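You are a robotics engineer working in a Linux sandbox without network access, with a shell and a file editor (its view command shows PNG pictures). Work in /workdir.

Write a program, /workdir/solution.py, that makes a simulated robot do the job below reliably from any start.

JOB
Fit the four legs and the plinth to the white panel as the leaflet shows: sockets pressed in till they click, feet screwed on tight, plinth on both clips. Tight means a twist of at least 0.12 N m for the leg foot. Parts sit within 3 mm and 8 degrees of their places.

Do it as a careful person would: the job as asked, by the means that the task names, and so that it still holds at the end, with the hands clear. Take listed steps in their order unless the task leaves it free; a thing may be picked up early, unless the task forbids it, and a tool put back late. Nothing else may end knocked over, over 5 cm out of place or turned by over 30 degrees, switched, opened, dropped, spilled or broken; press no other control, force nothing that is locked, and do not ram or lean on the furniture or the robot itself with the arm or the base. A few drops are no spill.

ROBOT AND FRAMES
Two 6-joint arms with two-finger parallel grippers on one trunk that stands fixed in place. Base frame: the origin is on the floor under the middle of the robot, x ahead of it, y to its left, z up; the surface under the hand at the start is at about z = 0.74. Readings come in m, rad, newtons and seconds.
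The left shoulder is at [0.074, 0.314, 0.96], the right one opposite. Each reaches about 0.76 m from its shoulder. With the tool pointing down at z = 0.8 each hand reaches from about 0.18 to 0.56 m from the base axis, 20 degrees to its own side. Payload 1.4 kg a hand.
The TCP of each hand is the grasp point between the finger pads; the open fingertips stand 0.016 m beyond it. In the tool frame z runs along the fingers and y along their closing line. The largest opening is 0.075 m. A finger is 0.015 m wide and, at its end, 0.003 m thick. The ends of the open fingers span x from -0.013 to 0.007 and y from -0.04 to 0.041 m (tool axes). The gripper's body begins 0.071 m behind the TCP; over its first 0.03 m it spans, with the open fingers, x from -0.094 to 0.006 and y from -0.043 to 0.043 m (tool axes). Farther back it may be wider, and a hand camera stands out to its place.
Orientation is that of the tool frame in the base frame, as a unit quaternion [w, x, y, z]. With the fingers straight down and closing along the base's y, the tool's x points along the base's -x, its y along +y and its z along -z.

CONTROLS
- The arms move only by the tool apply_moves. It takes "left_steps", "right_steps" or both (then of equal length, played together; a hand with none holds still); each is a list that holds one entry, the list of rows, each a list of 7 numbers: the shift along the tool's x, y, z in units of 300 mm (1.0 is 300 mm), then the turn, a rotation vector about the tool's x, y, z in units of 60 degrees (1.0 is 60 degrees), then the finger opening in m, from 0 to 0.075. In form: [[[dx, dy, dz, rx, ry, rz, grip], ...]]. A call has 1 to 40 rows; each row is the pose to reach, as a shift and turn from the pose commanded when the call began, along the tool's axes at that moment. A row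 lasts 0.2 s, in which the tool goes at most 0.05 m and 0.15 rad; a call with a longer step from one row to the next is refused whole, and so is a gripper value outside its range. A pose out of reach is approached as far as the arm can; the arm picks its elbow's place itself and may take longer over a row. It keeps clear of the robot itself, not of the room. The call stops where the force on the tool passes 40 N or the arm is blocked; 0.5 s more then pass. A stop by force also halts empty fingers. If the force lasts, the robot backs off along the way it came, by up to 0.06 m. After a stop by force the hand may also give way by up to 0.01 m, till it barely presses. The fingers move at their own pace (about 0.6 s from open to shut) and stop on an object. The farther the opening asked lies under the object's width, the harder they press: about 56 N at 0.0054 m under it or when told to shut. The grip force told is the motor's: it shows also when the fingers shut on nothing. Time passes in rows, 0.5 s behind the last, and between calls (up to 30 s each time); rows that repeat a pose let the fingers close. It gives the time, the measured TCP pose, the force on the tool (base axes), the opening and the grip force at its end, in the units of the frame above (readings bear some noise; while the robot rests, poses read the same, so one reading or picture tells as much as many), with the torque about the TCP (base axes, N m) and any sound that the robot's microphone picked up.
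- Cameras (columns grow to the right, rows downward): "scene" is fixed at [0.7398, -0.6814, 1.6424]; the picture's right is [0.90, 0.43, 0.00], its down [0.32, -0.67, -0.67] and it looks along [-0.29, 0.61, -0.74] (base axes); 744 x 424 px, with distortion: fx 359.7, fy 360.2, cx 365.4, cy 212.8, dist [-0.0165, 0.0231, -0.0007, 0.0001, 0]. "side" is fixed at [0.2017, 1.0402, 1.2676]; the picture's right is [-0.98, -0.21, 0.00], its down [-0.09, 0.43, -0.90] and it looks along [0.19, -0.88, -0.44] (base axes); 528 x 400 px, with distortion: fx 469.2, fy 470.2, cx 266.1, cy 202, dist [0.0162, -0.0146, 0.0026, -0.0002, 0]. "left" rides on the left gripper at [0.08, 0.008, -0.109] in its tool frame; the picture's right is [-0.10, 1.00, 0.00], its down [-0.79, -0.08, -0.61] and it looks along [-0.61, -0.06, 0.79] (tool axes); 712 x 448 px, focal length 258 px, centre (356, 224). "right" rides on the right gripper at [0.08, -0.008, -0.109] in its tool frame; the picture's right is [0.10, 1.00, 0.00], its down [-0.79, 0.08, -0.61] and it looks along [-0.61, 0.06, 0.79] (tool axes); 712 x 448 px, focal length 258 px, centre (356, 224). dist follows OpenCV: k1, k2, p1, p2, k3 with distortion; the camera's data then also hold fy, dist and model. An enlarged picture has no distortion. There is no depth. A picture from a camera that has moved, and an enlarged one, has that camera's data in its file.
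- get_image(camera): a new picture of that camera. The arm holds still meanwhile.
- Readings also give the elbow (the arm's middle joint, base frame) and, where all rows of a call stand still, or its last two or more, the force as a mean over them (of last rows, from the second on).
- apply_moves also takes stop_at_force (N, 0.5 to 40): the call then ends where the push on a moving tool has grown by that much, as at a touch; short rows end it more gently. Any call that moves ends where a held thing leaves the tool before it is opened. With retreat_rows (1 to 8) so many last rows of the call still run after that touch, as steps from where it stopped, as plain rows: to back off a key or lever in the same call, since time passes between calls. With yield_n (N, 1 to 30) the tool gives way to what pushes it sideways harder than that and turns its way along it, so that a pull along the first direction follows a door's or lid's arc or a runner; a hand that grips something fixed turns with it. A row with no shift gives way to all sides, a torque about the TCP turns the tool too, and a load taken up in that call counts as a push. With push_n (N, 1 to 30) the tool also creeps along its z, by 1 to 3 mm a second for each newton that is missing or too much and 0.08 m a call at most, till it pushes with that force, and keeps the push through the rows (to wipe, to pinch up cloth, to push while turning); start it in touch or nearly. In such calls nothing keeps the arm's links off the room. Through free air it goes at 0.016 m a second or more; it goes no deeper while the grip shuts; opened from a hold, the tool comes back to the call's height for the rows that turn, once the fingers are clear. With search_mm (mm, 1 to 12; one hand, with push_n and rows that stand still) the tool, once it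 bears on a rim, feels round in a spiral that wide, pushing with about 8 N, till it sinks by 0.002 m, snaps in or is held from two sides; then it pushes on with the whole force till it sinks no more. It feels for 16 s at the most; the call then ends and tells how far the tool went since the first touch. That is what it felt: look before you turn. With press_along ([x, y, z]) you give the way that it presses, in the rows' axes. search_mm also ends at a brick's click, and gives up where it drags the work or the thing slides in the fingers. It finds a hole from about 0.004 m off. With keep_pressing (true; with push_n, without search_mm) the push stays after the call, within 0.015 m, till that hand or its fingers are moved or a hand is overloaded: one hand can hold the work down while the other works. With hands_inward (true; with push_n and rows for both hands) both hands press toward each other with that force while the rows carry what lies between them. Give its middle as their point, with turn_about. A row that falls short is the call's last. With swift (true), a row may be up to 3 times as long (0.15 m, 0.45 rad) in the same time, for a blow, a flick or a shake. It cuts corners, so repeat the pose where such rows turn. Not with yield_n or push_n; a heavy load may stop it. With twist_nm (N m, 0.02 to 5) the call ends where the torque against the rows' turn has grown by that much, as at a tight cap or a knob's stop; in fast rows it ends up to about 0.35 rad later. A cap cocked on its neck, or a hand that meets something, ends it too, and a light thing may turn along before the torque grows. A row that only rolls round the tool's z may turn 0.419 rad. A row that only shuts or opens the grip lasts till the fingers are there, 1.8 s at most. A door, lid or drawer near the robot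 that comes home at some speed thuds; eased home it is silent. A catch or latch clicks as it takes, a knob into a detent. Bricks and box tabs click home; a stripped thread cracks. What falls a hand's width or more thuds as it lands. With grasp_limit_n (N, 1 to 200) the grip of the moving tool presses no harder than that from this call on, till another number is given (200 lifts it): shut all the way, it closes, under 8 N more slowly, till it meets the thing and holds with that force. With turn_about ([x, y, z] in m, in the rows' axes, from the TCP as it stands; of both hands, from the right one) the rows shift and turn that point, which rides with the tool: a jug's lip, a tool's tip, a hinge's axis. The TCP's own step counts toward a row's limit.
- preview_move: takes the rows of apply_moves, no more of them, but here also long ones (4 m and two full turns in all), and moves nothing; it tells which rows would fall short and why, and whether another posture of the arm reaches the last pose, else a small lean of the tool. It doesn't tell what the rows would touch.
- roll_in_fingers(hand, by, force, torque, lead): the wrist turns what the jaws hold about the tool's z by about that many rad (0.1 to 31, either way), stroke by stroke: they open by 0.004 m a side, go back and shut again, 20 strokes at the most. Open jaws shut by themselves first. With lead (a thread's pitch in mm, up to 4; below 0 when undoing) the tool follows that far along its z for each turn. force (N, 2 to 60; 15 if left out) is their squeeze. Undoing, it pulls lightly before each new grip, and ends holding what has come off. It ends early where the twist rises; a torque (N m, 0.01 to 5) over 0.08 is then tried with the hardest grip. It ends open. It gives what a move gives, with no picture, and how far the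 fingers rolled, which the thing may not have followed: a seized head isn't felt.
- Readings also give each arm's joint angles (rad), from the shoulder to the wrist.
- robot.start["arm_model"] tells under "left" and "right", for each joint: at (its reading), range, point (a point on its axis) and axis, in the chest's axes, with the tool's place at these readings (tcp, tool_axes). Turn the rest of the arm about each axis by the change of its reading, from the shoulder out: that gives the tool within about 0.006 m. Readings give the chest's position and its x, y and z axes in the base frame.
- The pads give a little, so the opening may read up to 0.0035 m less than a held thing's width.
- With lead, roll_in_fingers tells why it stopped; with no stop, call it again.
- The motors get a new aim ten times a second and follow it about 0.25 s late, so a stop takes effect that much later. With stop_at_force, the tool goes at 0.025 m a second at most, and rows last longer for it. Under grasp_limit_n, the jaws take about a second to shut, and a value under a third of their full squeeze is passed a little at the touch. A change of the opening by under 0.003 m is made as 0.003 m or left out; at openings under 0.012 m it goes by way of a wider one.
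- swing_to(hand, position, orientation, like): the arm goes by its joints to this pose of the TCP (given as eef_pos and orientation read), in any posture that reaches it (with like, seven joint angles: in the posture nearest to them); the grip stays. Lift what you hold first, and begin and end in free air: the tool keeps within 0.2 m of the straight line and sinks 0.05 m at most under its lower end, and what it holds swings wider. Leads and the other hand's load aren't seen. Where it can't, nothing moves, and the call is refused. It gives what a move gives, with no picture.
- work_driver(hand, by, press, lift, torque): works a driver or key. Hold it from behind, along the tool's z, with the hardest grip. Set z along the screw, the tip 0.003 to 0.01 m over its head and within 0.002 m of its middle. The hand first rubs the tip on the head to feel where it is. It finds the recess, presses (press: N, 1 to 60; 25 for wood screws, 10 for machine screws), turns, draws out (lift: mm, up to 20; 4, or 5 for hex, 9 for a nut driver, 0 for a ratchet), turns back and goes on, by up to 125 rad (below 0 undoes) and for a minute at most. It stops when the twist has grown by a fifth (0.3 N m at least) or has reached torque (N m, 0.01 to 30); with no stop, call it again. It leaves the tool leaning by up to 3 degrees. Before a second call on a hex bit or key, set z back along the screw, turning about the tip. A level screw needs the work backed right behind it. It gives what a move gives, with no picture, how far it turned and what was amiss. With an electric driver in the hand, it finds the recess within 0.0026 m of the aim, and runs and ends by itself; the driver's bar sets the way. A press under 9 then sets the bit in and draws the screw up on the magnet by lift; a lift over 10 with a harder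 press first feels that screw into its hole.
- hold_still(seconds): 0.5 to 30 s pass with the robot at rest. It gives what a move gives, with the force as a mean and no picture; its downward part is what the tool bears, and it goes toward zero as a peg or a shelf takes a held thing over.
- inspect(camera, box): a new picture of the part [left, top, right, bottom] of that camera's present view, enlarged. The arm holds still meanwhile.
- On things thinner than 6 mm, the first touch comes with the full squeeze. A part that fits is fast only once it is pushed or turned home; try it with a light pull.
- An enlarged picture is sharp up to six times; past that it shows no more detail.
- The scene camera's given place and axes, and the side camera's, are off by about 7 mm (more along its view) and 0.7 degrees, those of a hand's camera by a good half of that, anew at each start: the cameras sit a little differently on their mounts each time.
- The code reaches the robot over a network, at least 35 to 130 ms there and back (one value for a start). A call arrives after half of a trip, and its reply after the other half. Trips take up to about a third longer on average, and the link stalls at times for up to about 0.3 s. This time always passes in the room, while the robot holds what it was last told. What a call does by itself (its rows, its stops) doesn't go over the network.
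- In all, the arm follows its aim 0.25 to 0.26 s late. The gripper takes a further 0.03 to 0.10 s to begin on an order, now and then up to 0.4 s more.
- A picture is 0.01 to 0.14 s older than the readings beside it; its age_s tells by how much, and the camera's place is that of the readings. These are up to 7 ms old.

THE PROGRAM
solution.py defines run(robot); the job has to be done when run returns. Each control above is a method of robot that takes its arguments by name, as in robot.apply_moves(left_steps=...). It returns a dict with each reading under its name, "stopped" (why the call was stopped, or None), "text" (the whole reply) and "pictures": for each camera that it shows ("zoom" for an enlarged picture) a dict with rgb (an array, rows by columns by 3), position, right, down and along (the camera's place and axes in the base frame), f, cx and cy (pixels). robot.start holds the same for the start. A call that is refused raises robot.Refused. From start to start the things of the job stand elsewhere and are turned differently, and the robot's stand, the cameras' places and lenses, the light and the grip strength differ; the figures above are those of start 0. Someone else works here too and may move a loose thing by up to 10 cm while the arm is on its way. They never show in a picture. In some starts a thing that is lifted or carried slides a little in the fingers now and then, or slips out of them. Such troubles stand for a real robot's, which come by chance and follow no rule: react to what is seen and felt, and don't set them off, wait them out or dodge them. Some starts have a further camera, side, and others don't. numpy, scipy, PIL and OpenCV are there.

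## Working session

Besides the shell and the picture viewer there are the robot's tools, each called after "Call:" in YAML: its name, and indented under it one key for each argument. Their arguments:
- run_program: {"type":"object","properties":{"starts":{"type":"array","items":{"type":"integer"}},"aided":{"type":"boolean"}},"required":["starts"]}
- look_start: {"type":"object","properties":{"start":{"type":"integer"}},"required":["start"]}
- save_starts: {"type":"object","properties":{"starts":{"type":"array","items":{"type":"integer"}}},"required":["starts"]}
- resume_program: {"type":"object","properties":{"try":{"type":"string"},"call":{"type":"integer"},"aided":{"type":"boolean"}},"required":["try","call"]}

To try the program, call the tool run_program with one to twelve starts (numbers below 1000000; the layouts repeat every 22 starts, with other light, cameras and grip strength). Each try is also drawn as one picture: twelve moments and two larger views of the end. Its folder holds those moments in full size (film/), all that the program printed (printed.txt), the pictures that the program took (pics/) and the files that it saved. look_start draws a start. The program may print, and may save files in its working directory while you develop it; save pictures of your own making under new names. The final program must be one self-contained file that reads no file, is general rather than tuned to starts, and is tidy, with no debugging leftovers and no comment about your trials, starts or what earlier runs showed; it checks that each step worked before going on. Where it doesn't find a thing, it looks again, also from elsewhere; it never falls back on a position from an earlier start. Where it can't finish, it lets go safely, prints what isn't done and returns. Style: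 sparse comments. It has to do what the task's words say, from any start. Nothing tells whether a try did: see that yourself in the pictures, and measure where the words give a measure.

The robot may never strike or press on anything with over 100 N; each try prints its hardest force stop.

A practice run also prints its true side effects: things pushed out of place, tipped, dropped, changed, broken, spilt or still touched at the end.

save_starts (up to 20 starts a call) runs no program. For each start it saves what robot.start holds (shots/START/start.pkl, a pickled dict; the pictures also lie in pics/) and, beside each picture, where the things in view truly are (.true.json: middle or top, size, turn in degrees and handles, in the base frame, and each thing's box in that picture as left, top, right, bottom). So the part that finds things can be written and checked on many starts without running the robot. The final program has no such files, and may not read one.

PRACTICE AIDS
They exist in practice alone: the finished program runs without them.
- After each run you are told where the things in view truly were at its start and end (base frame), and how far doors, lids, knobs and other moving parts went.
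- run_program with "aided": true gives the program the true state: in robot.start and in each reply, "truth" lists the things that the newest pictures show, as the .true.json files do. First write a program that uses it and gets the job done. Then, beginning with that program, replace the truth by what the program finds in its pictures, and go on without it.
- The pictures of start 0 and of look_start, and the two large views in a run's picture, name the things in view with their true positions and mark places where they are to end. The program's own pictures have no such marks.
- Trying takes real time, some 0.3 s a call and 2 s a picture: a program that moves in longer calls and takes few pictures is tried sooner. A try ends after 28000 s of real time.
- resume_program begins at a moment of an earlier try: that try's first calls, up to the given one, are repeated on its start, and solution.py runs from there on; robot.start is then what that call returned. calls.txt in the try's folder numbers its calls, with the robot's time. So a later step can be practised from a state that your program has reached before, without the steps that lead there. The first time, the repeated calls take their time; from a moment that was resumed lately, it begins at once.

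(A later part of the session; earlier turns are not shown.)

View /tmp/m_scene_0.png

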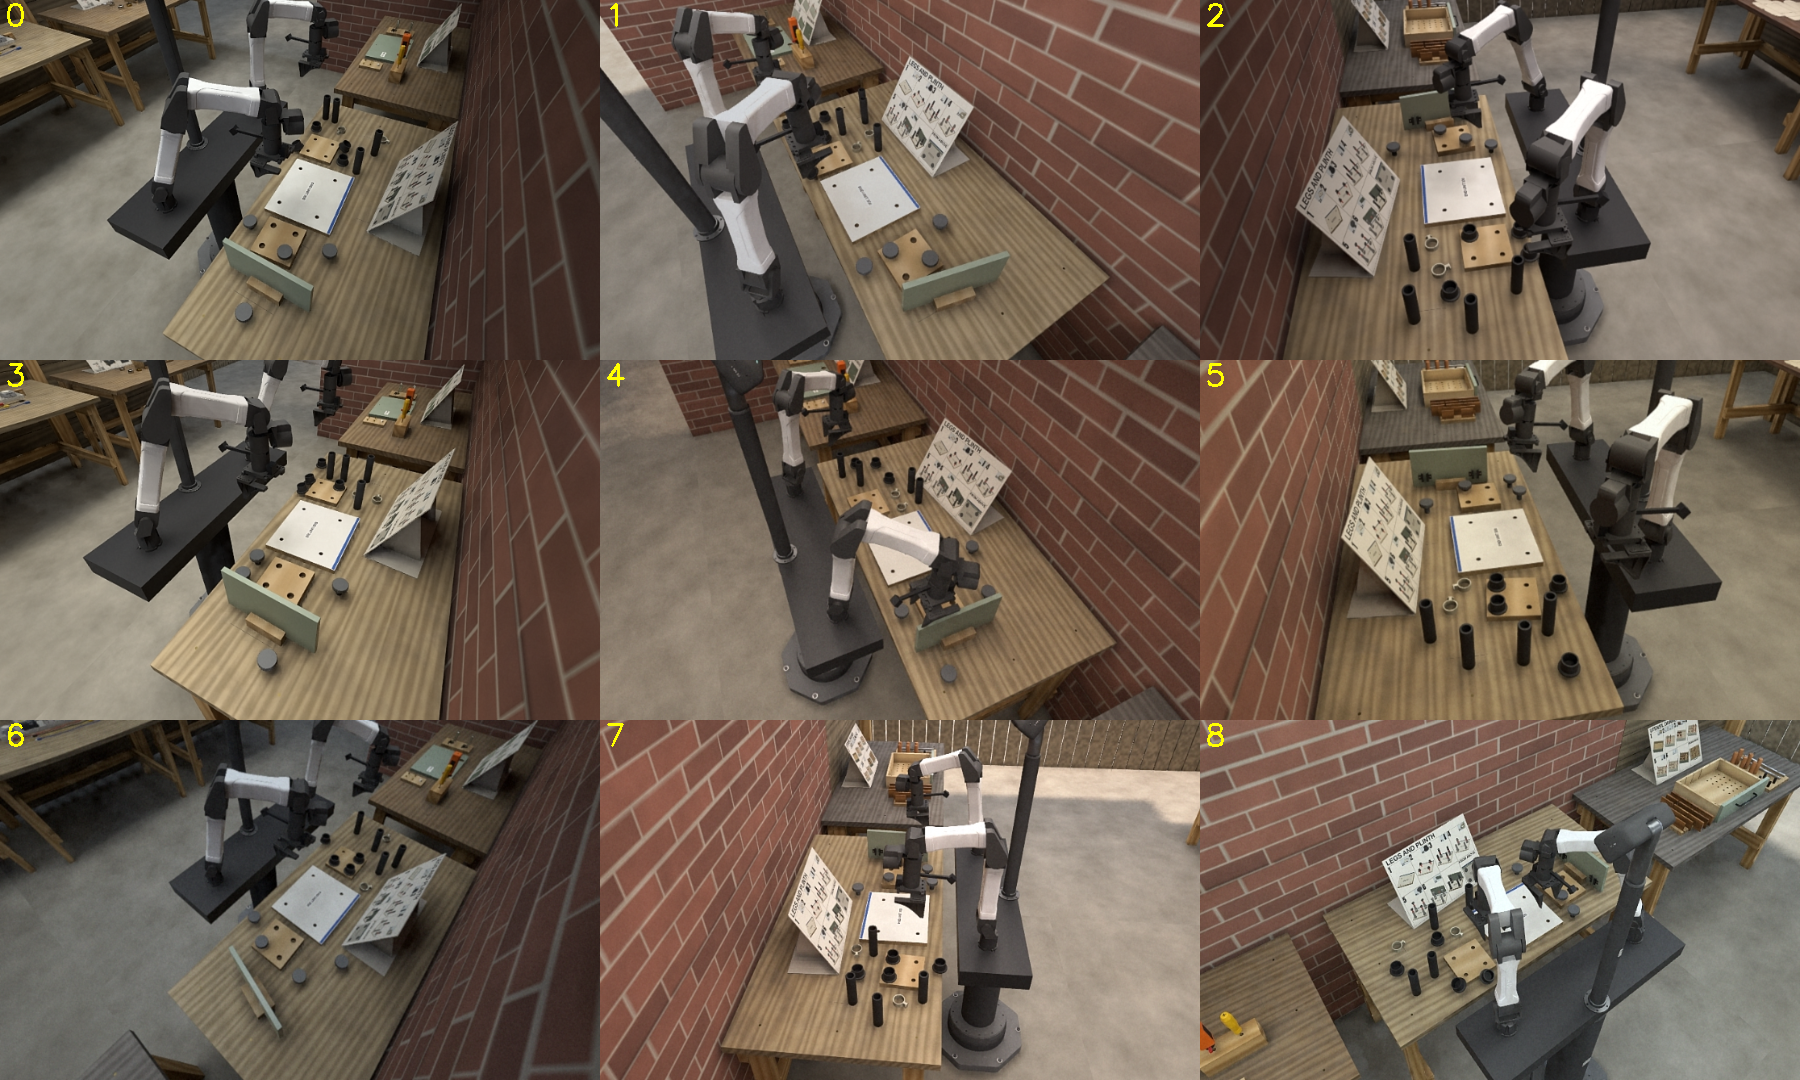

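View /tmp/m_side_0.png

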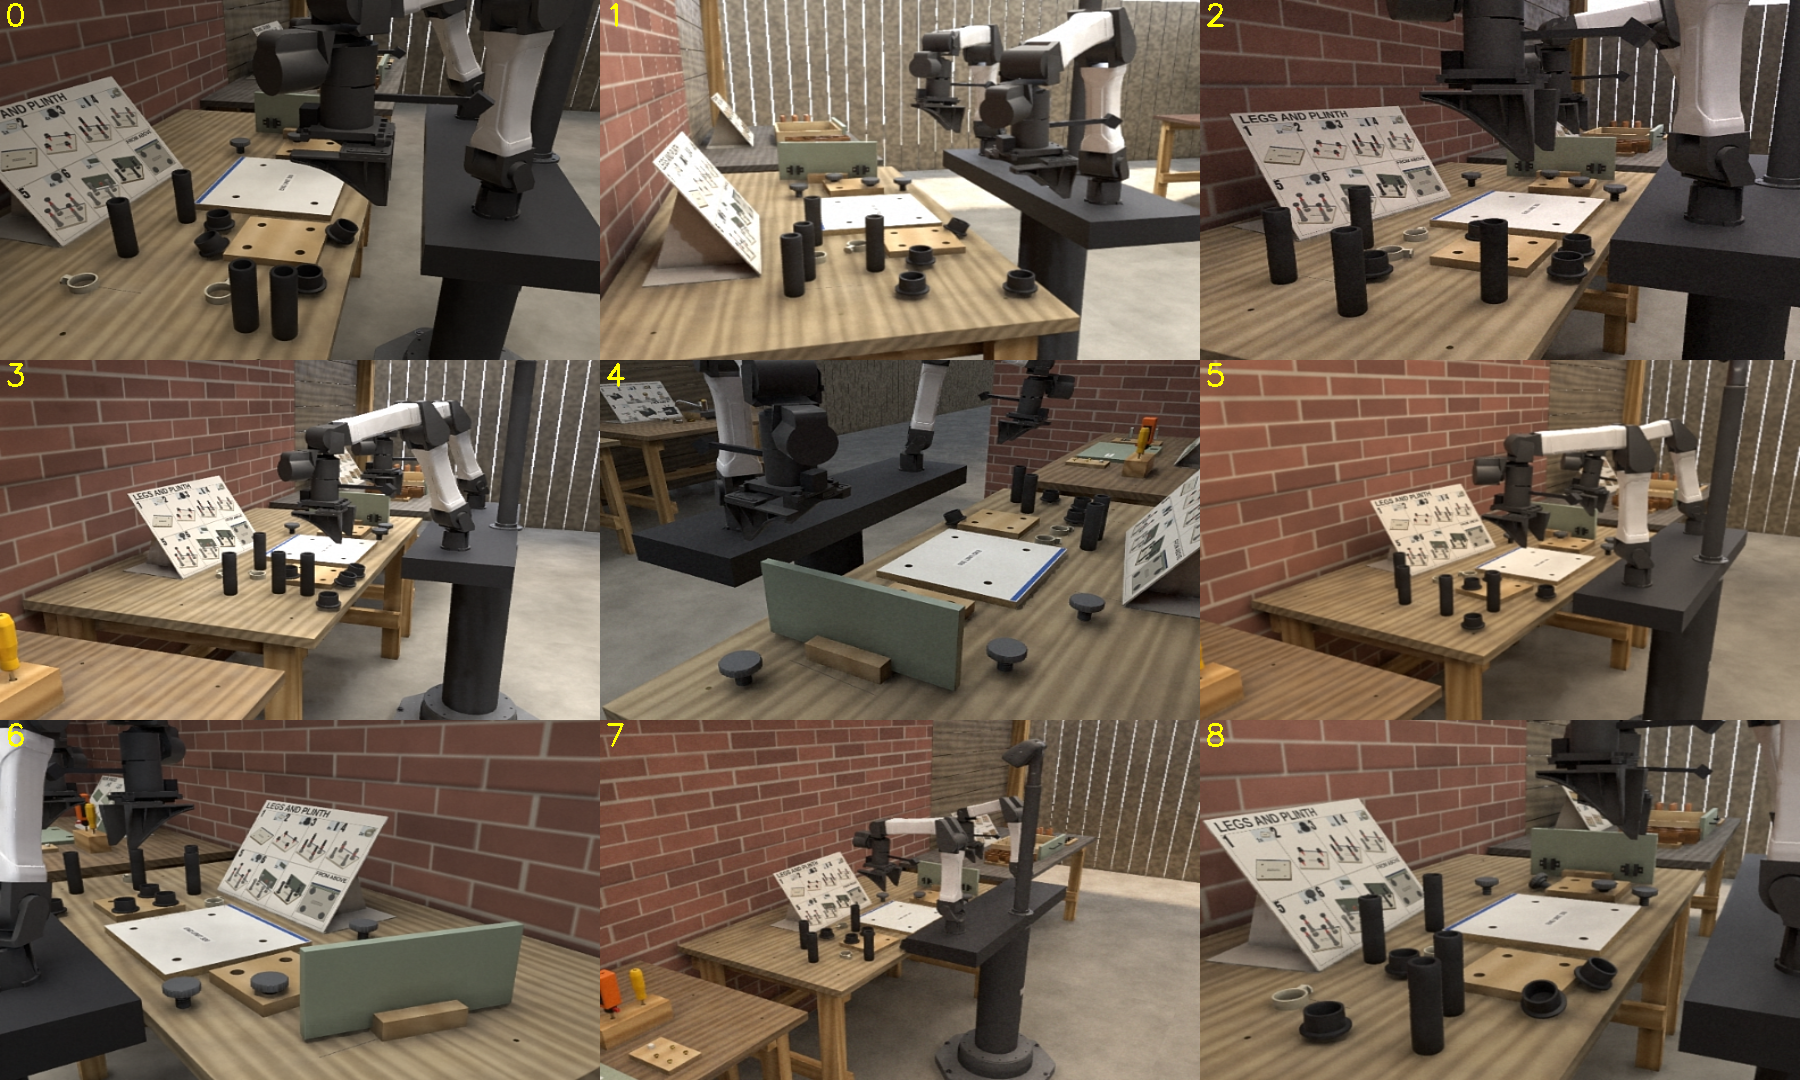

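```bash
cd /workdir; cat > /tmp/lay.py <<'E'
import json,glob,collections
for s in range(20):
    th={}
    for f in glob.glob(f'shots/{s}/pics/*.true.json'):
        for t in json.load(open(f))['things']:
            th[(t['name'],tuple(t['centre']))]=t
    by=collections.defaultdict(list)
    for (n,c),t in sorted(th.items()): by[n].append("(%d,%d,%d|%d%s)"%(c[0]*1000,c[1]*1000,c[2]*1000,t['yaw'],' T%d'%t['tilt'] if t['tilt'] else ''))
    print(s, 'side' if glob.glob(f'shots/{s}/pics/*side*') else '', {n:{tuple(t['size']) for t in th.values() if t['name']==n} for n in by} if s<2 else '')
    for n in by: print('  ',n,' '.join(by[n]))
E
python3 /tmp/lay.py
cat > solution.py <<'E'
def run(robot):
    for box in [[265,85,410,225],[280,90,350,160],[320,100,390,170],[265,140,335,210],[300,155,370,225],[345,110,410,170]]:
        x=[box[0]*528/600,box[1]*400/360,box[2]*528/600,box[3]*400/360]
        robot.inspect(camera='side',box=[int(v) for v in x])
E
```

```text
0 side {'foot block': {(0.15, 0.15, 0.024)}, 'leg foot': {(0.052, 0.052, 0.044)}, 'leg socket': {(0.056, 0.056, 0.041)}, 'leg tube': {(0.034, 0.034, 0.126)}, 'plinth board': {(0.3, 0.024, 0.145)}, 'plinth clip': {(0.042, 0.056, 0.016)}}
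   foot block (441,-199,752|-88)
   leg foot (316,-186,762|-17) (462,-459,762|180) (486,-242,768|-88) (620,-170,762|180)
   leg socket (294,271,761|79 T27) (320,438,760|172) (495,362,761|-69 T27) (516,272,760|-19)
   leg tube (327,551,803|-177) (380,546,803|-6) (588,250,803|83) (630,395,803|-165)
   plinth board (483,-346,820|176)
   plinth clip (437,480,748|169) (649,501,748|-98)
1 side {'end unit floor': {(0.3, 0.27, 0.018)}, 'leg foot': {(0.052, 0.052, 0.044)}, 'leg socket': {(0.056, 0.056, 0.041)}, 'leg tube': {(0.034, 0.034, 0.126)}, 'plinth board': {(0.3, 0.024, 0.145)}, 'plinth clip': {(0.042, 0.056, 0.016)}}
   end unit floor (460,-50,749|-90)
   leg foot (320,-303,762|169) (413,-302,768|-88) (504,-387,768|-88) (612,-292,762|0)
   leg socket (311,159,761|77 T27) (313,493,760|-49) (435,326,760|-115) (484,460,760|118)
   leg tube (519,331,803|-145) (611,154,803|-30) (643,348,803|94) (667,413,803|178)
   plinth board (510,-488,820|167)
   plinth clip (535,209,748|-44) (625,254,748|-110)
2 side 
   end unit floor (410,0,749|-90)
   leg foot (264,-205,762|110) (359,-254,768|-84) (455,-332,768|-84) (644,-254,762|115)
   leg socket (236,325,760|-127) (246,232,760|-71) (406,225,767|-90) (486,416,760|25)
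   leg tube (300,429,803|-15) (439,523,803|159) (582,303,803|83) (588,471,803|169)
   plinth board (455,-430,820|-172)
   plinth clip (506,330,748|109) (528,224,748|-166)
3 side 
   end unit floor (460,100,749|-90)
   leg foot (337,-213,762|-71) (338,-126,762|-115) (547,-414,762|-106) (636,-115,762|-154)
   leg socket (293,571,760|16) (299,324,761|38 T14) (300,408,761|172 T15) (444,414,767|-90)
   leg tube (367,498,803|76) (435,505,803|-42) (538,553,803|-91) (558,332,803|159)
   plinth board (495,-309,820|175)
   plinth clip (537,405,748|-128) (622,422,748|1)
4 side 
   leg foot (274,-326,762|29) (323,-578,762|-94) (595,-378,762|102) (648,-177,762|48)
   leg socket (253,174,761|-133 T27) (388,501,760|-120) (482,465,760|120) (500,337,760|108)
   leg tube (306,460,803|-144) (368,370,803|178) (569,236,803|177) (573,162,803|27)
   plinth board (415,-456,820|-180)
   plinth clip (489,155,748|-66) (494,242,748|-36)
   plinth rest (415,-460,757|-90)
5 side 
   end unit floor (460,0,749|-90)
   leg foot (318,-242,762|106) (337,-335,762|110) (519,-309,768|-89) (673,-220,762|-31)
   leg socket (309,260,760|-55) (362,535,760|48) (489,229,767|-98) (501,316,767|-98)
   leg tube (381,408,803|88) (466,488,803|155) (603,474,803|-64) (693,376,803|137)
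   plinth board (569,-392,820|177)
   plinth clip (589,198,748|-83) (630,273,748|175)
6 side 
   end unit floor (410,-50,749|-90)
   leg foot (263,-291,762|179) (365,-352,768|-88) (558,-358,762|-116) (647,-216,762|-32)
   leg socket (223,279,760|113) (344,181,767|-89) (431,271,767|-89) (432,183,767|-89)
   leg tube (314,447,803|21) (452,396,803|18) (542,279,803|168) (583,369,803|-14)
   plinth board (486,-499,820|165)
   plinth clip (465,507,748|4) (538,159,748|-48)
7 side 
   leg foot (266,-171,762|172) (291,-272,762|35) (465,-184,768|-91) (596,-102,762|14)
   leg socket (225,318,760|91) (401,297,767|-94) (406,385,767|-94) (523,374,760|-136)
   leg tube (282,463,803|171) (425,568,803|99) (480,258,803|-69) (523,490,803|117)
   plinth board (441,-384,820|178)
   plinth clip (358,481,748|58) (546,256,748|9)
   plinth rest (441,-388,757|-92)
8 side 
   end unit floor (460,-50,749|-90)
   leg foot (333,-263,762|135) (421,-275,768|-89) (570,-312,758|88 T61) (666,-222,762|-4)
   leg socket (301,207,761|61 T27) (335,315,761|-131 T27) (531,469,760|-64) (556,273,760|4)
   leg tube (411,453,803|-90) (435,360,803|-158) (628,243,803|64) (629,66,803|5)
   plinth board (502,-448,820|-179)
   plinth clip (545,188,748|114) (629,412,748|-169)
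9 side 
   end unit floor (460,-100,749|-90)
   leg foot (340,-410,762|-136) (421,-409,768|-90) (595,-359,762|-115) (658,-253,762|-100)
   leg socket (289,231,761|-165 T27) (444,126,767|-90) (464,322,760|-13) (583,134,760|-33)
   leg tube (330,420,803|-98) (381,296,803|-10) (544,414,803|-23) (608,208,803|-10)
   plinth board (521,-520,820|171)
   plinth clip (524,226,748|168) (621,330,748|18)
10 side 
   leg foot (329,-207,762|-37) (629,-213,762|78) (666,-109,762|150) (701,-315,762|12)
   leg socket (302,360,760|30) (405,522,760|175) (436,233,767|-80) (599,349,760|-68)
   leg tube (326,492,803|89) (427,391,803|-5) (496,467,803|165) (644,233,803|125)
   plinth board (486,-448,820|-177)
   plinth clip (535,213,748|102) (582,435,748|50)
   socket block (386,269,749|-80)
11 side 
   leg foot (335,-301,762|-166) (337,-166,762|55) (520,-167,768|-90) (682,-125,762|4)
   leg socket (309,419,760|-173) (310,283,761|-74 T16) (518,275,760|-70) (628,404,760|170)
   leg tube (321,497,803|113) (426,529,803|22) (496,455,803|-108) (500,543,803|109)
   plinth board (496,-395,820|-177)
   plinth clip (602,323,748|-90) (627,538,748|-78)
   plinth rest (497,-399,757|-87)
12 side 
   foot block (415,-215,752|-90)
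   leg foot (282,-270,762|-152) (371,-259,768|-90) (371,-171,768|-90) (639,-182,762|50)
   leg socket (291,361,767|-95) (361,457,760|75) (382,547,760|-92) (480,264,760|-120)
   leg tube (500,412,803|178) (541,350,803|-29) (565,473,803|-6) (589,174,803|-109)
   plinth board (434,-375,820|176)
   plinth clip (462,501,748|64) (660,-11,748|90)
13 side 
   leg foot (295,-253,762|28) (310,-148,762|179) (471,-199,768|-91) (557,-155,762|-90)
   leg socket (258,359,761|-81 T27) (306,276,767|-90) (412,489,760|106) (432,605,760|-60)
   leg tube (286,438,803|-1) (562,456,803|-83) (563,267,803|-160) (681,435,803|-176)
   plinth board (439,-395,820|-162)
   plinth clip (483,255,748|179) (502,344,748|112)
   socket block (350,320,749|-90)
14 side 
   foot block (415,-315,752|-90)
   leg foot (271,-386,762|58) (274,-291,762|100) (459,-271,768|-90) (623,-182,762|-55)
   leg socket (251,244,761|-53 T27) (378,333,760|-55) (394,176,767|-90) (416,435,760|40)
   leg tube (253,472,803|67) (282,352,803|4) (511,451,803|60) (560,362,803|132)
   plinth board (543,-483,820|-160)
   plinth clip (478,279,748|-84) (485,182,748|-64)
15 side 
   foot block (415,-365,752|-90)
   leg foot (270,-306,762|-116) (295,-434,762|-163) (574,-407,762|-102) (588,-325,762|-69)
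   leg socket (286,189,767|-92) (374,186,767|-92) (446,304,760|-97) (540,435,760|45)
   leg tube (264,275,803|68) (454,407,803|25) (522,290,803|-163) (543,231,803|166)
   plinth board (442,-525,820|-169)
   plinth clip (278,367,748|146) (519,105,748|-25)
16 side 
   leg foot (269,-190,762|76) (373,-455,762|111) (600,-216,762|154) (614,-9,762|128)
   leg socket (244,276,760|-13) (306,364,767|-90) (447,450,760|-72) (561,363,760|152)
   leg tube (375,538,803|-135) (566,528,803|-40) (583,260,803|27) (589,452,803|-88)
   plinth board (460,-351,820|173)
   plinth clip (289,556,748|61) (477,367,748|-94)
   plinth rest (459,-355,757|-97)
17 side 
   leg foot (356,-105,762|65) (374,-246,762|-99) (457,-119,768|-87) (461,-206,768|-87)
   leg socket (327,432,761|-24 T13) (375,317,767|-96) (462,309,767|-96) (495,499,760|85)
   leg tube (334,517,803|-3) (389,577,803|111) (454,575,803|131) (579,530,803|84)
   plinth board (587,-332,820|-155)
   plinth clip (581,333,748|-126) (589,438,748|-129)
   socket block (423,357,749|-96)
18 side 
   end unit floor (460,0,749|-90)
   leg foot (327,-287,762|138) (435,-229,768|-84) (532,-307,768|-84) (726,-220,762|37)
   leg socket (297,316,761|-78 T27) (449,212,767|-12) (457,407,760|77) (565,226,760|123)
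   leg tube (347,449,803|-87) (388,540,803|12) (552,325,803|90) (612,362,803|-7)
   plinth board (541,-424,820|177)
   plinth clip (540,414,748|-140) (643,434,748|3)
19 side 
   leg foot (330,-410,762|-83) (364,-641,762|139) (504,-310,768|-88) (621,-384,762|-92)
   leg socket (295,195,760|-140) (353,402,760|30) (444,126,767|-90) (678,285,760|72)
   leg tube (407,299,803|-144) (474,419,803|120) (531,222,803|96) (554,359,803|-108)
   plinth board (482,-495,820|175)
   plinth clip (538,118,748|-176) (624,130,748|164)
   plinth rest (482,-499,757|-95)
```

```bash
cd /workdir; cat > solution.py <<'E'
import numpy as np
from scipy.spatial.transform import Rotation as Ro
def run(robot):
    robot.inspect(camera='scene',box=[355,60,490,190])
    R=Ro.from_euler('y',-25,degrees=True)*Ro.from_quat([0,1,0,0])
    q=R.as_quat(); q=[q[3],*q[:3]]
    r=robot.swing_to(hand='left',position=[0.58,0.13,0.95],orientation=q)
    print(r['text'])
    r=robot.get_image(camera='left')
    print(r['text'], r.keys())
    r=robot.inspect(camera='left',box=[180,0,530,230])
    r=robot.inspect(camera='left',box=[180,0,360,115])
    r=robot.inspect(camera='left',box=[350,0,530,115])
    r=robot.inspect(camera='left',box=[180,100,360,215])
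    r=robot.inspect(camera='left',box=[350,100,530,215])
    r=robot.apply_moves(left_steps=[[[0,0,0,0,0,0,0.0]]*4])
    print(r['text'], r.keys(), r['pictures'].keys())
E
```

```text
(no output)
```

Call:
run_program:
  starts: [1]

```text
start 1: the program crashed; ended at 0 s after 2 calls; force stops 0; side effects: none; picture: runs/003_start1/film.png
truly, at the start (base frame, m): leg tube middle [0.667, 0.413, 0.803], turned 178.0 degrees; leg tube middle [0.611, 0.154, 0.803], turned -30.0 degrees; leg tube middle [0.643, 0.348, 0.803], turned 94.0 degrees; leg tube middle [0.519, 0.331, 0.803], turned -145.0 degrees; plinth clip middle [0.625, 0.254, 0.748], turned -110.0 degrees; plinth clip middle [0.535, 0.209, 0.748], turned -44.0 degrees; plinth board middle [0.51, -0.488, 0.82], turned 167.0 degrees; leg socket middle [0.313, 0.493, 0.76], turned -49.0 degrees; leg socket middle [0.311, 0.159, 0.761], turned 77.0 degrees; leg socket middle [0.435, 0.326, 0.76], turned -115.0 degrees; leg socket middle [0.484, 0.46, 0.76], turned 118.0 degrees; leg foot middle [0.413, -0.302, 0.768], turned -88.0 degrees; leg foot middle [0.32, -0.303, 0.762], turned 169.0 degrees; leg foot middle [0.612, -0.292, 0.762], turned 0.0 degrees; leg foot middle [0.504, -0.387, 0.768], turned -88.0 degrees; end unit floor middle [0.46, -0.05, 0.749], turned -90.0 degrees
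truly, at the end (base frame, m): leg tube middle [0.667, 0.413, 0.803], turned 178.0 degrees; leg tube middle [0.611, 0.154, 0.803], turned -30.0 degrees; leg tube middle [0.643, 0.348, 0.803], turned 94.0 degrees; leg tube middle [0.519, 0.331, 0.803], turned -145.0 degrees; plinth clip middle [0.625, 0.254, 0.748], turned -110.0 degrees; plinth clip middle [0.535, 0.209, 0.748], turned -44.0 degrees; plinth board middle [0.51, -0.488, 0.82], turned 167.0 degrees; leg socket middle [0.313, 0.493, 0.76], turned -49.0 degrees; leg socket middle [0.311, 0.159, 0.761], turned 77.0 degrees; leg socket middle [0.435, 0.326, 0.76], turned -115.0 degrees; leg socket middle [0.484, 0.46, 0.76], turned 118.0 degrees; leg foot middle [0.413, -0.302, 0.768], turned -88.0 degrees; leg foot middle [0.32, -0.303, 0.762], turned 169.0 degrees; leg foot middle [0.612, -0.292, 0.762], turned 0.0 degrees; leg foot middle [0.504, -0.387, 0.768], turned -88.0 degrees; end unit floor middle [0.46, -0.05, 0.749], turned -90.0 degrees
Traceback (most recent call last):
  File "solution.py", line 7, in run
    r=robot.swing_to(hand='left',position=[0.58,0.13,0.95],orientation=q)
Refused: it found no way there; nothing moved
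```

View /workdir/runs/003_start1/pics/001_zoom.png

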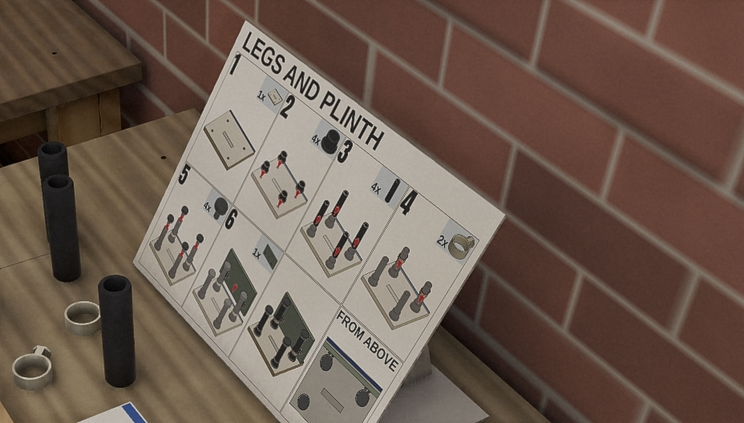

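```bash
mkdir -p /workdir/dev; cd /workdir; cat > /tmp/kin.py <<'E'
import pickle, numpy as np
from scipy.spatial.transform import Rotation as Ro
np.set_printoptions(precision=4,suppress=True,linewidth=150)
def fk(m,q):
    T=np.eye(4); pts=[];axs=[]
    for a,p,ax,qq in zip(m['at'],m['point'],m['axis'],q):
        p=np.array(p);ax=np.array(ax)
        pts.append(T[:3,:3]@p+T[:3,3]); axs.append(T[:3,:3]@ax)
        if np.linalg.norm(ax)<.5: continue
        R=Ro.from_rotvec(ax/np.linalg.norm(ax)*(qq-a)).as_matrix()
        D=np.eye(4);D[:3,:3]=R;D[:3,3]=p-R@p
        T=T@D
    return T[:3,:3]@np.array(m['tcp'])+T[:3,3], T[:3,:3]@np.array(m['tool_axes']).T, np.array(pts),np.array(axs)
for s in [0,1,7]:
    d=pickle.load(open(f'shots/{s}/start.pkl','rb'))
    for h in ['left','right']:
        m=d['arm_model'][h]
        p,R,pts,axs=fk(m,[0,0,0,np.pi/2,np.pi/2,np.pi/2,0])
        print(s,h,p,'\n',R,'\n',np.c_[pts,axs])
print(d.keys())
E
python3 /tmp/kin.py
```

```text
0 left [0.2811 0.2999 0.0837] 
 [[-1.      0.      0.0002]
 [ 0.      1.     -0.0001]
 [-0.0001 -0.0001 -1.    ]] 
 [[ 0.06    0.3    -0.0409  0.      0.     -1.    ]
 [ 0.08    0.2999  0.      0.0001  1.      0.    ]
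 [ 0.08    0.2999  0.      0.      0.      0.    ]
 [ 0.08    0.3     0.264   0.0001  1.     -0.    ]
 [ 0.325   0.2999  0.324   0.0001  1.     -0.    ]
 [ 0.3645  0.3     0.25    1.     -0.0001  0.0002]
 [ 0.3251  0.3     0.2148 -0.0002  0.0001  1.    ]]
0 right [ 0.281  -0.3     0.0837] 
 [[-1.     -0.     -0.0001]
 [-0.      1.      0.    ]
 [ 0.0001  0.0001 -1.    ]] 
 [[ 0.06   -0.3    -0.0409  0.      0.      1.    ]
 [ 0.0801 -0.3    -0.      0.0001  1.      0.    ]
 [ 0.0801 -0.3    -0.      0.      0.      0.    ]
 [ 0.08   -0.3     0.264   0.0001  1.      0.    ]
 [ 0.325  -0.2999  0.324   0.0001  1.      0.    ]
 [ 0.3645 -0.3001  0.2499 -1.      0.0001  0.    ]
 [ 0.3249 -0.3     0.2147 -0.0001  0.     -1.    ]]
1 left [0.281  0.3    0.0837] 
 [[-1.      0.     -0.0001]
 [ 0.      1.      0.0001]
 [ 0.0001  0.     -1.    ]] 
 [[ 0.06    0.3    -0.0409  0.      0.     -1.    ]
 [ 0.08    0.3     0.      0.      1.      0.    ]
 [ 0.08    0.3     0.      0.      0.      0.    ]
 [ 0.08    0.3     0.264   0.      1.     -0.    ]
 [ 0.325   0.3     0.324   0.      1.      0.    ]
 [ 0.3645  0.3     0.25    1.      0.     -0.0001]
 [ 0.325   0.3     0.2147  0.0001 -0.0001  1.    ]]
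1 right [ 0.2811 -0.3     0.0837] 
 [[-1.      0.0001  0.0001]
 [ 0.0001  1.      0.0001]
 [-0.0001  0.     -1.    ]] 
 [[ 0.06   -0.3    -0.0409  0.      0.      1.    ]
 [ 0.08   -0.3     0.      0.      1.      0.    ]
 [ 0.08   -0.3     0.      0.      0.      0.    ]
 [ 0.08   -0.2999  0.264   0.      1.      0.    ]
 [ 0.325  -0.3     0.324   0.      1.     -0.    ]
 [ 0.3645 -0.3     0.25   -1.      0.0001 -0.0001]
 [ 0.325  -0.3     0.2147  0.0001  0.0001 -1.    ]]
7 left [0.281  0.3    0.0837] 
 [[-1.      0.0001 -0.0001]
 [ 0.0001  1.     -0.    ]
 [ 0.0001 -0.     -1.    ]] 
 [[ 0.06    0.3    -0.0409  0.      0.     -1.    ]
 [ 0.08    0.2999  0.      0.      1.      0.    ]
 [ 0.08    0.2999  0.      0.      0.      0.    ]
 [ 0.08    0.3     0.264   0.      1.      0.    ]
 [ 0.325   0.3     0.324   0.      1.      0.    ]
 [ 0.3645  0.3     0.2499  1.     -0.0001 -0.    ]
 [ 0.325   0.2999  0.2147  0.0001  0.      1.    ]]
7 right [ 0.281  -0.3     0.0837] 
 [[-1.     -0.0001  0.    ]
 [-0.0001  1.      0.    ]
 [-0.0001  0.     -1.    ]] 
 [[ 0.06   -0.3    -0.0409  0.      0.      1.    ]
 [ 0.08   -0.3     0.     -0.0001  1.      0.    ]
 [ 0.08   -0.3     0.      0.      0.      0.    ]
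 [ 0.08   -0.2999  0.264  -0.0001  1.     -0.    ]
 [ 0.325  -0.3     0.324  -0.0001  1.      0.    ]
 [ 0.3645 -0.3     0.25   -1.     -0.     -0.0001]
 [ 0.3251 -0.3     0.2148  0.      0.     -1.    ]]
dict_keys(['stopped', 'text', 'clock', 'left_eef_pos', 'left_orientation', 'left_contact_force', 'left_torque', 'left_gripper_width', 'left_finger_force', 'left_joint angles', 'left_elbow', 'right_eef_pos', 'right_orientation', 'right_contact_force', 'right_torque', 'right_gripper_width', 'right_finger_force', 'right_joint angles', 'right_elbow', 'chest position', 'chest axes', 'pictures', 'arm_model'])
```

```bash
cd /workdir; cat > dev/lib0.py <<'E'
import numpy as np, pickle
from scipy.spatial.transform import Rotation as Ro
np.set_printoptions(precision=4,suppress=True,linewidth=170)
def quat(R):
    q=Ro.from_matrix(R).as_quat(); return [float(q[3]),float(q[0]),float(q[1]),float(q[2])]
def mat(q): return Ro.from_quat([q[1],q[2],q[3],q[0]]).as_matrix()
DOWN=np.diag([-1.,1,-1])
def ori(yaw,tilt=0,roll=0):
    return (Ro.from_euler('z',yaw,degrees=True)*Ro.from_euler('y',-tilt,degrees=True)).as_matrix()@DOWN@Ro.from_euler('z',roll,degrees=True).as_matrix()
class Arm:
    def __init__(s,robot,h):
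        s.r=robot;s.h=h;s.last=robot.start;s.p,s.R=s.meas();s.g=s.last[h+'_gripper_width'];s.g=min(s.g,.075)
    def meas(s): return np.array(s.last[s.h+'_eef_pos']),mat(s.last[s.h+'_orientation'])
    def show(s,tag=''):
        p,R=s.meas();l=s.last;h=s.h
        print(tag,h,'t',l['clock'],'p',p,'err',(p-s.p)*1000,'rot',np.degrees(Ro.from_matrix(R@s.R.T).as_rotvec()).round(1),'F',l[h+'_contact_force'],'T',l[h+'_torque'],'w',l[h+'_gripper_width'],l[h+'_finger_force'],'q',l[h+'_joint angles'],l['stopped'])
    def rows(s,p,R,g,step=.04,hold=0):
        d=s.R.T@(np.array(p)-s.p);w=Ro.from_matrix(s.R.T@R).as_rotvec()
        n=int(max(1,np.ceil(np.linalg.norm(d)/step),np.ceil(np.linalg.norm(w)/.13)))
        return [[*(d*min(k,n)/n/.3),*(w*min(k,n)/n/np.radians(60)),g] for k in range(1,n+1+hold)]
    def go(s,p=None,R=None,g=None,step=.04,hold=0,**kw):
        p=s.p if p is None else np.array(p,float);R=s.R if R is None else R;g=s.g if g is None else g
        rows=[[float(v) for v in r] for r in s.rows(p,R,g,step,hold)]
        s.last=s.r.apply_moves(**{s.h+'_steps':[rows]},**kw)
        s.p,s.R,s.g=p,R,g
        s.show()
        return s.last
    def swing(s,p,R):
        s.last=s.r.swing_to(hand=s.h,position=[float(v) for v in p],orientation=quat(R));s.p,s.R=np.array(p,float),R;s.show('swing')
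E
cat dev/lib0.py > solution.py; cat >> solution.py <<'E'
def run(robot):
    L=Arm(robot,'left');Rr=Arm(robot,'right')
    r=Rr.go([0.3,-0.35,1.0],ori(0))
    print(r['text'],r.keys(),r['pictures'].keys())
    print(robot.preview_move(left_steps=[[[-1,0,0,0,0,0,0.05],[-2,0,0,0,0,0,.05]]]))
    L.go([0.35,0.3,1.0],ori(0))
    L.go([0.62,0.05,1.0],ori(0,25))
    r=robot.get_image(camera='left')
    print(r['text'], r.keys())
    r=robot.inspect(camera='left',box=[180,0,530,230])
    L.go([0.66,0.05,0.98],ori(0,30))
    r=robot.get_image(camera='left')
    r=robot.inspect(camera='left',box=[180,0,530,230])
    r=L.go(g=0,hold=3)
    print(r['text'], r.keys(), r['pictures'].keys())
E
```

```text
(no output)
```

Call:
run_program:
  starts: [1]
  aided: true

```text
start 1: the program ran to its end; ended at 9 s after 10 calls; force stops 0; side effects: none; picture: runs/004_start1/film.png
truly, at the start (base frame, m): leg tube middle [0.667, 0.413, 0.803], turned 178.0 degrees; leg tube middle [0.611, 0.154, 0.803], turned -30.0 degrees; leg tube middle [0.643, 0.348, 0.803], turned 94.0 degrees; leg tube middle [0.519, 0.331, 0.803], turned -145.0 degrees; plinth clip middle [0.625, 0.254, 0.748], turned -110.0 degrees; plinth clip middle [0.535, 0.209, 0.748], turned -44.0 degrees; plinth board middle [0.51, -0.488, 0.82], turned 167.0 degrees; leg socket middle [0.313, 0.493, 0.76], turned -49.0 degrees; leg socket middle [0.311, 0.159, 0.761], turned 77.0 degrees; leg socket middle [0.435, 0.326, 0.76], turned -115.0 degrees; leg socket middle [0.484, 0.46, 0.76], turned 118.0 degrees; leg foot middle [0.413, -0.302, 0.768], turned -88.0 degrees; leg foot middle [0.32, -0.303, 0.762], turned 169.0 degrees; leg foot middle [0.612, -0.292, 0.762], turned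 0.0 degrees; leg foot middle [0.504, -0.387, 0.768], turned -88.0 degrees; end unit floor middle [0.46, -0.05, 0.749], turned -90.0 degrees
truly, at the end (base frame, m): leg tube middle [0.667, 0.413, 0.803], turned 178.0 degrees; leg tube middle [0.611, 0.154, 0.803], turned -30.0 degrees; leg tube middle [0.643, 0.348, 0.803], turned 94.0 degrees; leg tube middle [0.519, 0.331, 0.803], turned -145.0 degrees; plinth clip middle [0.625, 0.254, 0.748], turned -110.0 degrees; plinth clip middle [0.535, 0.209, 0.748], turned -44.0 degrees; plinth board middle [0.51, -0.488, 0.82], turned 167.0 degrees; leg socket middle [0.313, 0.493, 0.76], turned -49.0 degrees; leg socket middle [0.311, 0.159, 0.761], turned 77.0 degrees; leg socket middle [0.435, 0.326, 0.76], turned -115.0 degrees; leg socket middle [0.484, 0.46, 0.76], turned 118.0 degrees; leg foot middle [0.413, -0.302, 0.768], turned -88.0 degrees; leg foot middle [0.32, -0.303, 0.762], turned 169.0 degrees; leg foot middle [0.612, -0.292, 0.762], turned 0.0 degrees; leg foot middle [0.504, -0.387, 0.768], turned -88.0 degrees; socket block middle [0.405, 0.203, 0.749], turned -92.0 degrees
, 'centre': [0.504, -0.387, 0.768], 'size': [0.052, 0.052, 0.044], 'yaw': -88.0, 'tilt': 0, 'foot_top_z': [0.746, 0.79]}, {'name': 'foot block', 'centre': [0.459, -0.344, 0.752], 'size': [0.15, 0.15, 0.024], 'yaw': -88.0, 'tilt': 0, 'foot_top_z': [0.74, 0.764]}], 'pictures': {}}
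 left t 4.1 p [0.3489 0.3001 0.9997] err [-1.1  0.1 -0.3] rot [ 0.1 -0.5 -0.1] F [-8.6, 0.2, -5.6] T [-0.03, -0.08, -0.07] w 0.0751 0.0 q [0.0, 0.229, 0.0, 1.491, 1.415, 1.573, -0.002] None
 left t 6.0 p [0.5381 0.1482 1.0151] err [-81.9  98.2  15.1] rot [-3.6  0.4 -0.8] F [-6.9, 4.0, -5.9] T [-0.38, -1.08, -0.13] w 0.0751 0.0 q [0.304, 0.824, 0.0, 0.525, 1.363, 1.637, 0.29] None
taken dict_keys(['stopped', 'text', 'taken', 'truth', 'pictures'])
 left t 7.2 p [0.5361 0.1551 0.9794] err [-123.9  105.1   -0.6] rot [-0.9  9.8 -0.2] F [1.4, -0.5, 0.8] T [-0.09, 0.1, -0.02] w 0.0751 0.0 q [0.3, 0.86, 0.0, 0.593, 1.346, 1.658, 0.284] None
 left t 9.1 p [0.536  0.157  0.9695] err [-124.   107.   -10.5] rot [-0.3 10.7 -0.1] F [-5.4, 0.8, -3.5] T [-0.06, -0.04, 0.0] w 0.0 34.2 q [0.298, 0.866, 0.0, 0.623, 1.328, 1.663, 0.284] None
clock: 9.1
left_eef_pos: [0.536, 0.157, 0.9695]
left_orientation: [0.168, 0.0, 0.986, -0.003]
left_contact_force: [-5.4, 0.8, -3.5]
left_mean force: [-2.68, 0.43, -1.24]
left_torque: [-0.06, -0.04, 0.0]
left_gripper_width: 0.0
left_finger_force: 34.2
left_joint angles: [0.298, 0.866, 0.0, 0.623, 1.328, 1.663, 0.284]
left_elbow: [0.2712, 0.235, 1.131]
right_eef_pos: [0.297, -0.3494, 0.9996]
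right_orientation: [-0.006, 0.002, 1.0, -0.004]
right_contact_force: [-3.9, 2.1, -1.9]
right_mean force: [-3.12, 1.52, -1.93]
right_torque: [-0.06, 0.04, -0.05]
right_gripper_width: 0.0751
right_finger_force: 0.0
right_joint angles: [-0.168, 0.061, 0.0, 1.688, 1.405, 1.581, -0.162]
right_elbow: [0.0958, -0.3061, 1.224]
left joints allow a turn about the tool's z of: [2.443, -1.745]
chest position: [-0.0, -0.0001, 0.96]
chest axes: [[1.0, 0.0, 0.0], [0.0, 1.0, 0.0], [0.0, 0.0, 1.0]] dict_keys(['stopped', 'text', 'clock', 'left_eef_pos', 'left_orientation', 'left_contact_force', 'left_mean force', 'left_torque', 'left_gripper_width', 'left_finger_force', 'left_joint angles', 'left_elbow', 'right_eef_pos', 'right_orientation', 'right_contact_force', 'right_mean force', 'right_torque', 'right_gripper_width', 'right_finger_force', 'right_joint angles', 'right_elbow', "left joints allow a turn about the tool's z of", 'chest position', 'chest axes', 'truth', 'pictures']) dict_keys([])
```

```bash
cd /workdir; cut -c1-900 runs/004_start1/printed.txt | head -60; ls runs/004_start1/pics
```

```text
 right t 2.3 p [ 0.2965 -0.3492  0.9996] err [-3.5  0.8 -0.4] rot [-0.7  0.7 -0.3] F [0.1, 1.4, 0.1] T [-0.05, 0.11, -0.12] w 0.0751 0.1 q [-0.168, 0.059, 0.0, 1.689, 1.403, 1.585, -0.162] None
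clock: 2.3
left_eef_pos: [0.2481, 0.4796, 0.9595]
left_orientation: [-0.009, -0.001, 1.0, 0.003]
left_contact_force: [0.4, -0.3, -0.5]
left_torque: [0.0, -0.01, 0.0]
left_gripper_width: 0.0751
left_finger_force: 0.1
left_joint angles: [-0.649, 0.094, 0.0, 1.812, 1.246, 1.587, -0.649]
left_elbow: [0.096, 0.3271, 1.2229]
right_eef_pos: [0.2965, -0.3492, 0.9996]
right_orientation: [-0.006, 0.003, 1.0, -0.006]
right_contact_force: [0.1, 1.4, 0.1]
right_torque: [-0.05, 0.11, -0.12]
right_gripper_width: 0.0751
right_finger_force: 0.1
right_joint angles: [-0.168, 0.059, 0.0, 1.689, 1.403, 1.585, -0.162]
right_elbow: [0.0949, -0.3062, 1.2241]
right joints allow a turn about the tool's z of: [2.269, -1.92]
chest position: [-0.0, -0.0001, 0.96]
chest axes: [[1.0, 0.0, 0.0], [0.0, 1.0, 0.0], [0.0, 0.0, 1.0]] dict_keys(['stopped', 'text', 'clock', 'left_eef_pos', 'left_orientation', 'left_contact_force', 'left_torque', 'left_gripper_width', 'left_finger_force', 'left_joint angles', 'left_elbow', 'right_eef_pos', 'right_orientation', 'right_contact_force', 'right_torque', 'right_gripper_width', 'right_finger_force', 'right_joint angles', 'right_elbow', "right joints allow a turn about the tool's z of", 'chest position', 'chest axes', 'truth', 'pictures']) dict_keys([])
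{'stopped': None, 'text': 'left hand would fall short: row 1, 2 (row 1: joint 4 at its end (1 is at the shoulder); short by 0.118 m and 0.0 rad; no clear posture reaches the last pose from here)', 'left hand would fall short': 'row 1, 2 (row 1: joint 4 at its end (1 is at the shoulder); short by 0.118 m and 0.0 rad; no clear posture reaches the last pose from here)', 'truth': [{'name': 'leg tube', 'centre': [0.667, 0.413, 0.803], 'size': [0.034, 0.034, 0.126], 'yaw': 178.0, 'tilt': 0, 'foot_top_z': [0.74, 0.866]}, {'name': 'leg tube', 'centre': [0.611, 0.154, 0.803], 'size': [0.034, 0.034, 0.126], 'yaw': -30.0, 'tilt': 0, 'foot_top_z': [0.74, 0.866]}, {'name': 'leg tube', 'centre': [0.643, 0.348, 0.803], 'size': [0.034, 0.034, 0.126], 'yaw': 94.0, 'tilt': 0, 'foot_top_z': [0.74, 0.866]}, {'name': 'leg tube', 'centre': [0.519, 0.331, 0.803], 'size': [0.034, 0.034, 0.126], 'yaw': -145.0, '
 left t 4.1 p [0.3489 0.3001 0.9997] err [-1.1  0.1 -0.3] rot [ 0.1 -0.5 -0.1] F [-8.6, 0.2, -5.6] T [-0.03, -0.08, -0.07] w 0.0751 0.0 q [0.0, 0.229, 0.0, 1.491, 1.415, 1.573, -0.002] None
 left t 6.0 p [0.5381 0.1482 1.0151] err [-81.9  98.2  15.1] rot [-3.6  0.4 -0.8] F [-6.9, 4.0, -5.9] T [-0.38, -1.08, -0.13] w 0.0751 0.0 q [0.304, 0.824, 0.0, 0.525, 1.363, 1.637, 0.29] None
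taken dict_keys(['stopped', 'text', 'taken', 'truth', 'pictures'])
 left t 7.2 p [0.5361 0.1551 0.9794] err [-123.9  105.1   -0.6] rot [-0.9  9.8 -0.2] F [1.4, -0.5, 0.8] T [-0.09, 0.1, -0.02] w 0.0751 0.0 q [0.3, 0.86, 0.0, 0.593, 1.346, 1.658, 0.284] None
 left t 9.1 p [0.536  0.157  0.9695] err [-124.   107.   -10.5] rot [-0.3 10.7 -0.1] F [-5.4, 0.8, -3.5] T [-0.06, -0.04, 0.0] w 0.0 34.2 q [0.298, 0.866, 0.0, 0.623, 1.328, 1.663, 0.284] None
clock: 9.1
left_eef_pos: [0.536, 0.157, 0.9695]
left_orientation: [0.168, 0.0, 0.986, -0.003]
left_contact_force: [-5.4, 0.8, -3.5]
left_mean force: [-2.68, 0.43, -1.24]
left_torque: [-0.06, -0.04, 0.0]
left_gripper_width: 0.0
left_finger_force: 34.2
left_joint angles: [0.298, 0.866, 0.0, 0.623, 1.328, 1.663, 0.284]
left_elbow: [0.2712, 0.235, 1.131]
right_eef_pos: [0.297, -0.3494, 0.9996]
right_orientation: [-0.006, 0.002, 1.0, -0.004]
right_contact_force: [-3.9, 2.1, -1.9]
right_mean force: [-3.12, 1.52, -1.93]
right_torque: [-0.06, 0.04, -0.05]
right_gripper_width: 0.0751
right_finger_force: 0.0
right_joint angles: [-0.168, 0.061, 0.0, 1.688, 1.405, 1.581, -0.162]
right_elbow: [0.0958, -0.3061, 1.224]
left joints allow a turn about the tool's z of: [2.443, -1.745]
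chest position: [-0.0, -0.0001, 0.96]
chest axes: [[1.0, 0.0, 0.0], [0.0, 1.0, 0.0], [0.0, 0.0, 1.0]] dict_keys(['stopped', 'text', 'clock', 'left_eef_pos', 'left_orientation', 'left_contact_force', 'left_mean force', 'left_torque', 'left_gripper_width', 'left_finger_force', 'left_joint angles', 'left_elbow', 'right_eef_pos', 'right_orientation', 'right_contact_force', 'right_mean force', 'right_torque', 'right_gripper_width', 'right_finger_force', 'right_joint angles', 'right_elbow', "left joints allow a turn about the tool's z of", 'chest position', 'chest axes', 'truth', 'pictures']) dict_keys([])
000_left.json
000_left.png
000_right.json
000_right.png
000_scene.json
000_scene.png
000_side.json
000_side.png
006_left.json
006_left.png
007_zoom.json
007_zoom.png
009_left.json
009_left.png
010_zoom.json
010_zoom.png
```

View /workdir/runs/004_start1/pics/010_zoom.png

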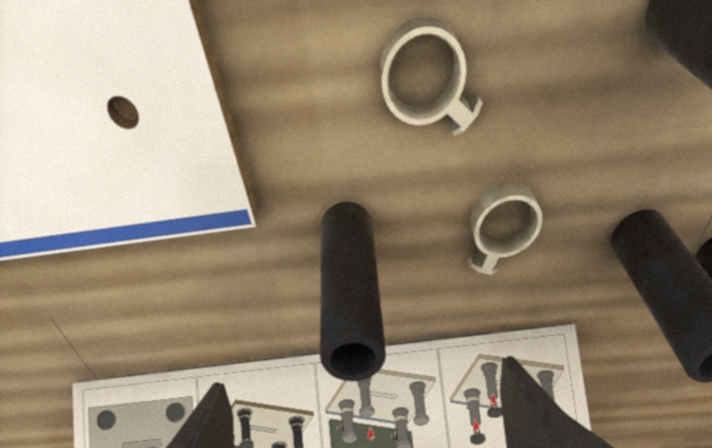

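View /workdir/runs/004_start1/pics/009_left.png

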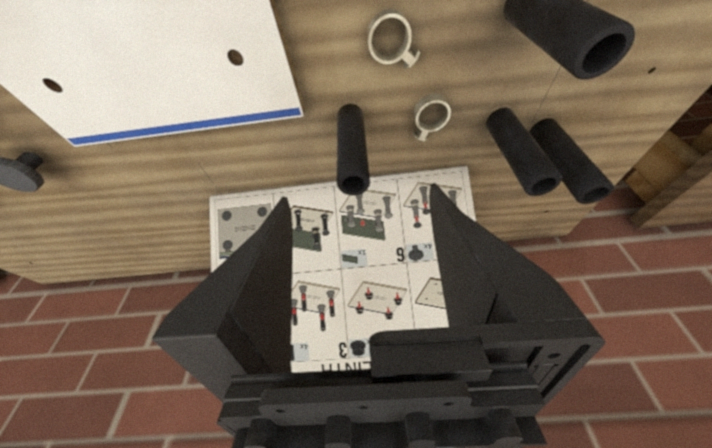

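```bash
cd /workdir; cat >> dev/lib0.py <<'E'
def proj(c,P):
    d=np.array(P,float)-c['position'];z=d@c['along']
    return np.array([c['cx']+c['f']*(d@c['right'])/z,c['cy']+c['f']*(d@c['down'])/z]),z
def zoom(robot,cam,c,P,half):
    uv,z=proj(c,P);w=max(c['f']*half/z,1);H,W=c['rgb'].shape[:2];w=max(w,H/12);ww=w*W/H
    u=np.clip(uv[0],ww,W-ww);v=np.clip(uv[1],w,H-w)
    return robot.inspect(camera=cam,box=[int(u-ww),int(v-w),int(u+ww),int(v+w)])['pictures']['zoom']
E
cat dev/lib0.py > solution.py; cat >> solution.py <<'E'
def run(robot):
    L=Arm(robot,'left');Rr=Arm(robot,'right')
    r=Rr.go([0.3,-0.35,1.0],ori(0))
    L.go([0.35,0.3,1.04],ori(0))
    L.go([0.62,0.15,1.04],ori(0,45))
    r=robot.get_image(camera='left')
    r=robot.inspect(camera='left',box=[196,0,516,201])
    L.go([0.35,0.3,1.04],ori(0))
    # plinth back
    Rr.go([0.42,-0.36,0.95],ori(-80,15))
    c=robot.get_image(camera='right')['pictures']['right']
    zoom(robot,'right',c,[0.51,-0.48,0.8],0.11)
    zoom(robot,'right',c,[0.42,-0.455,0.8],0.04)
    zoom(robot,'right',c,[0.413,-0.302,0.78],0.04)
E
```

```text
(no output)
```

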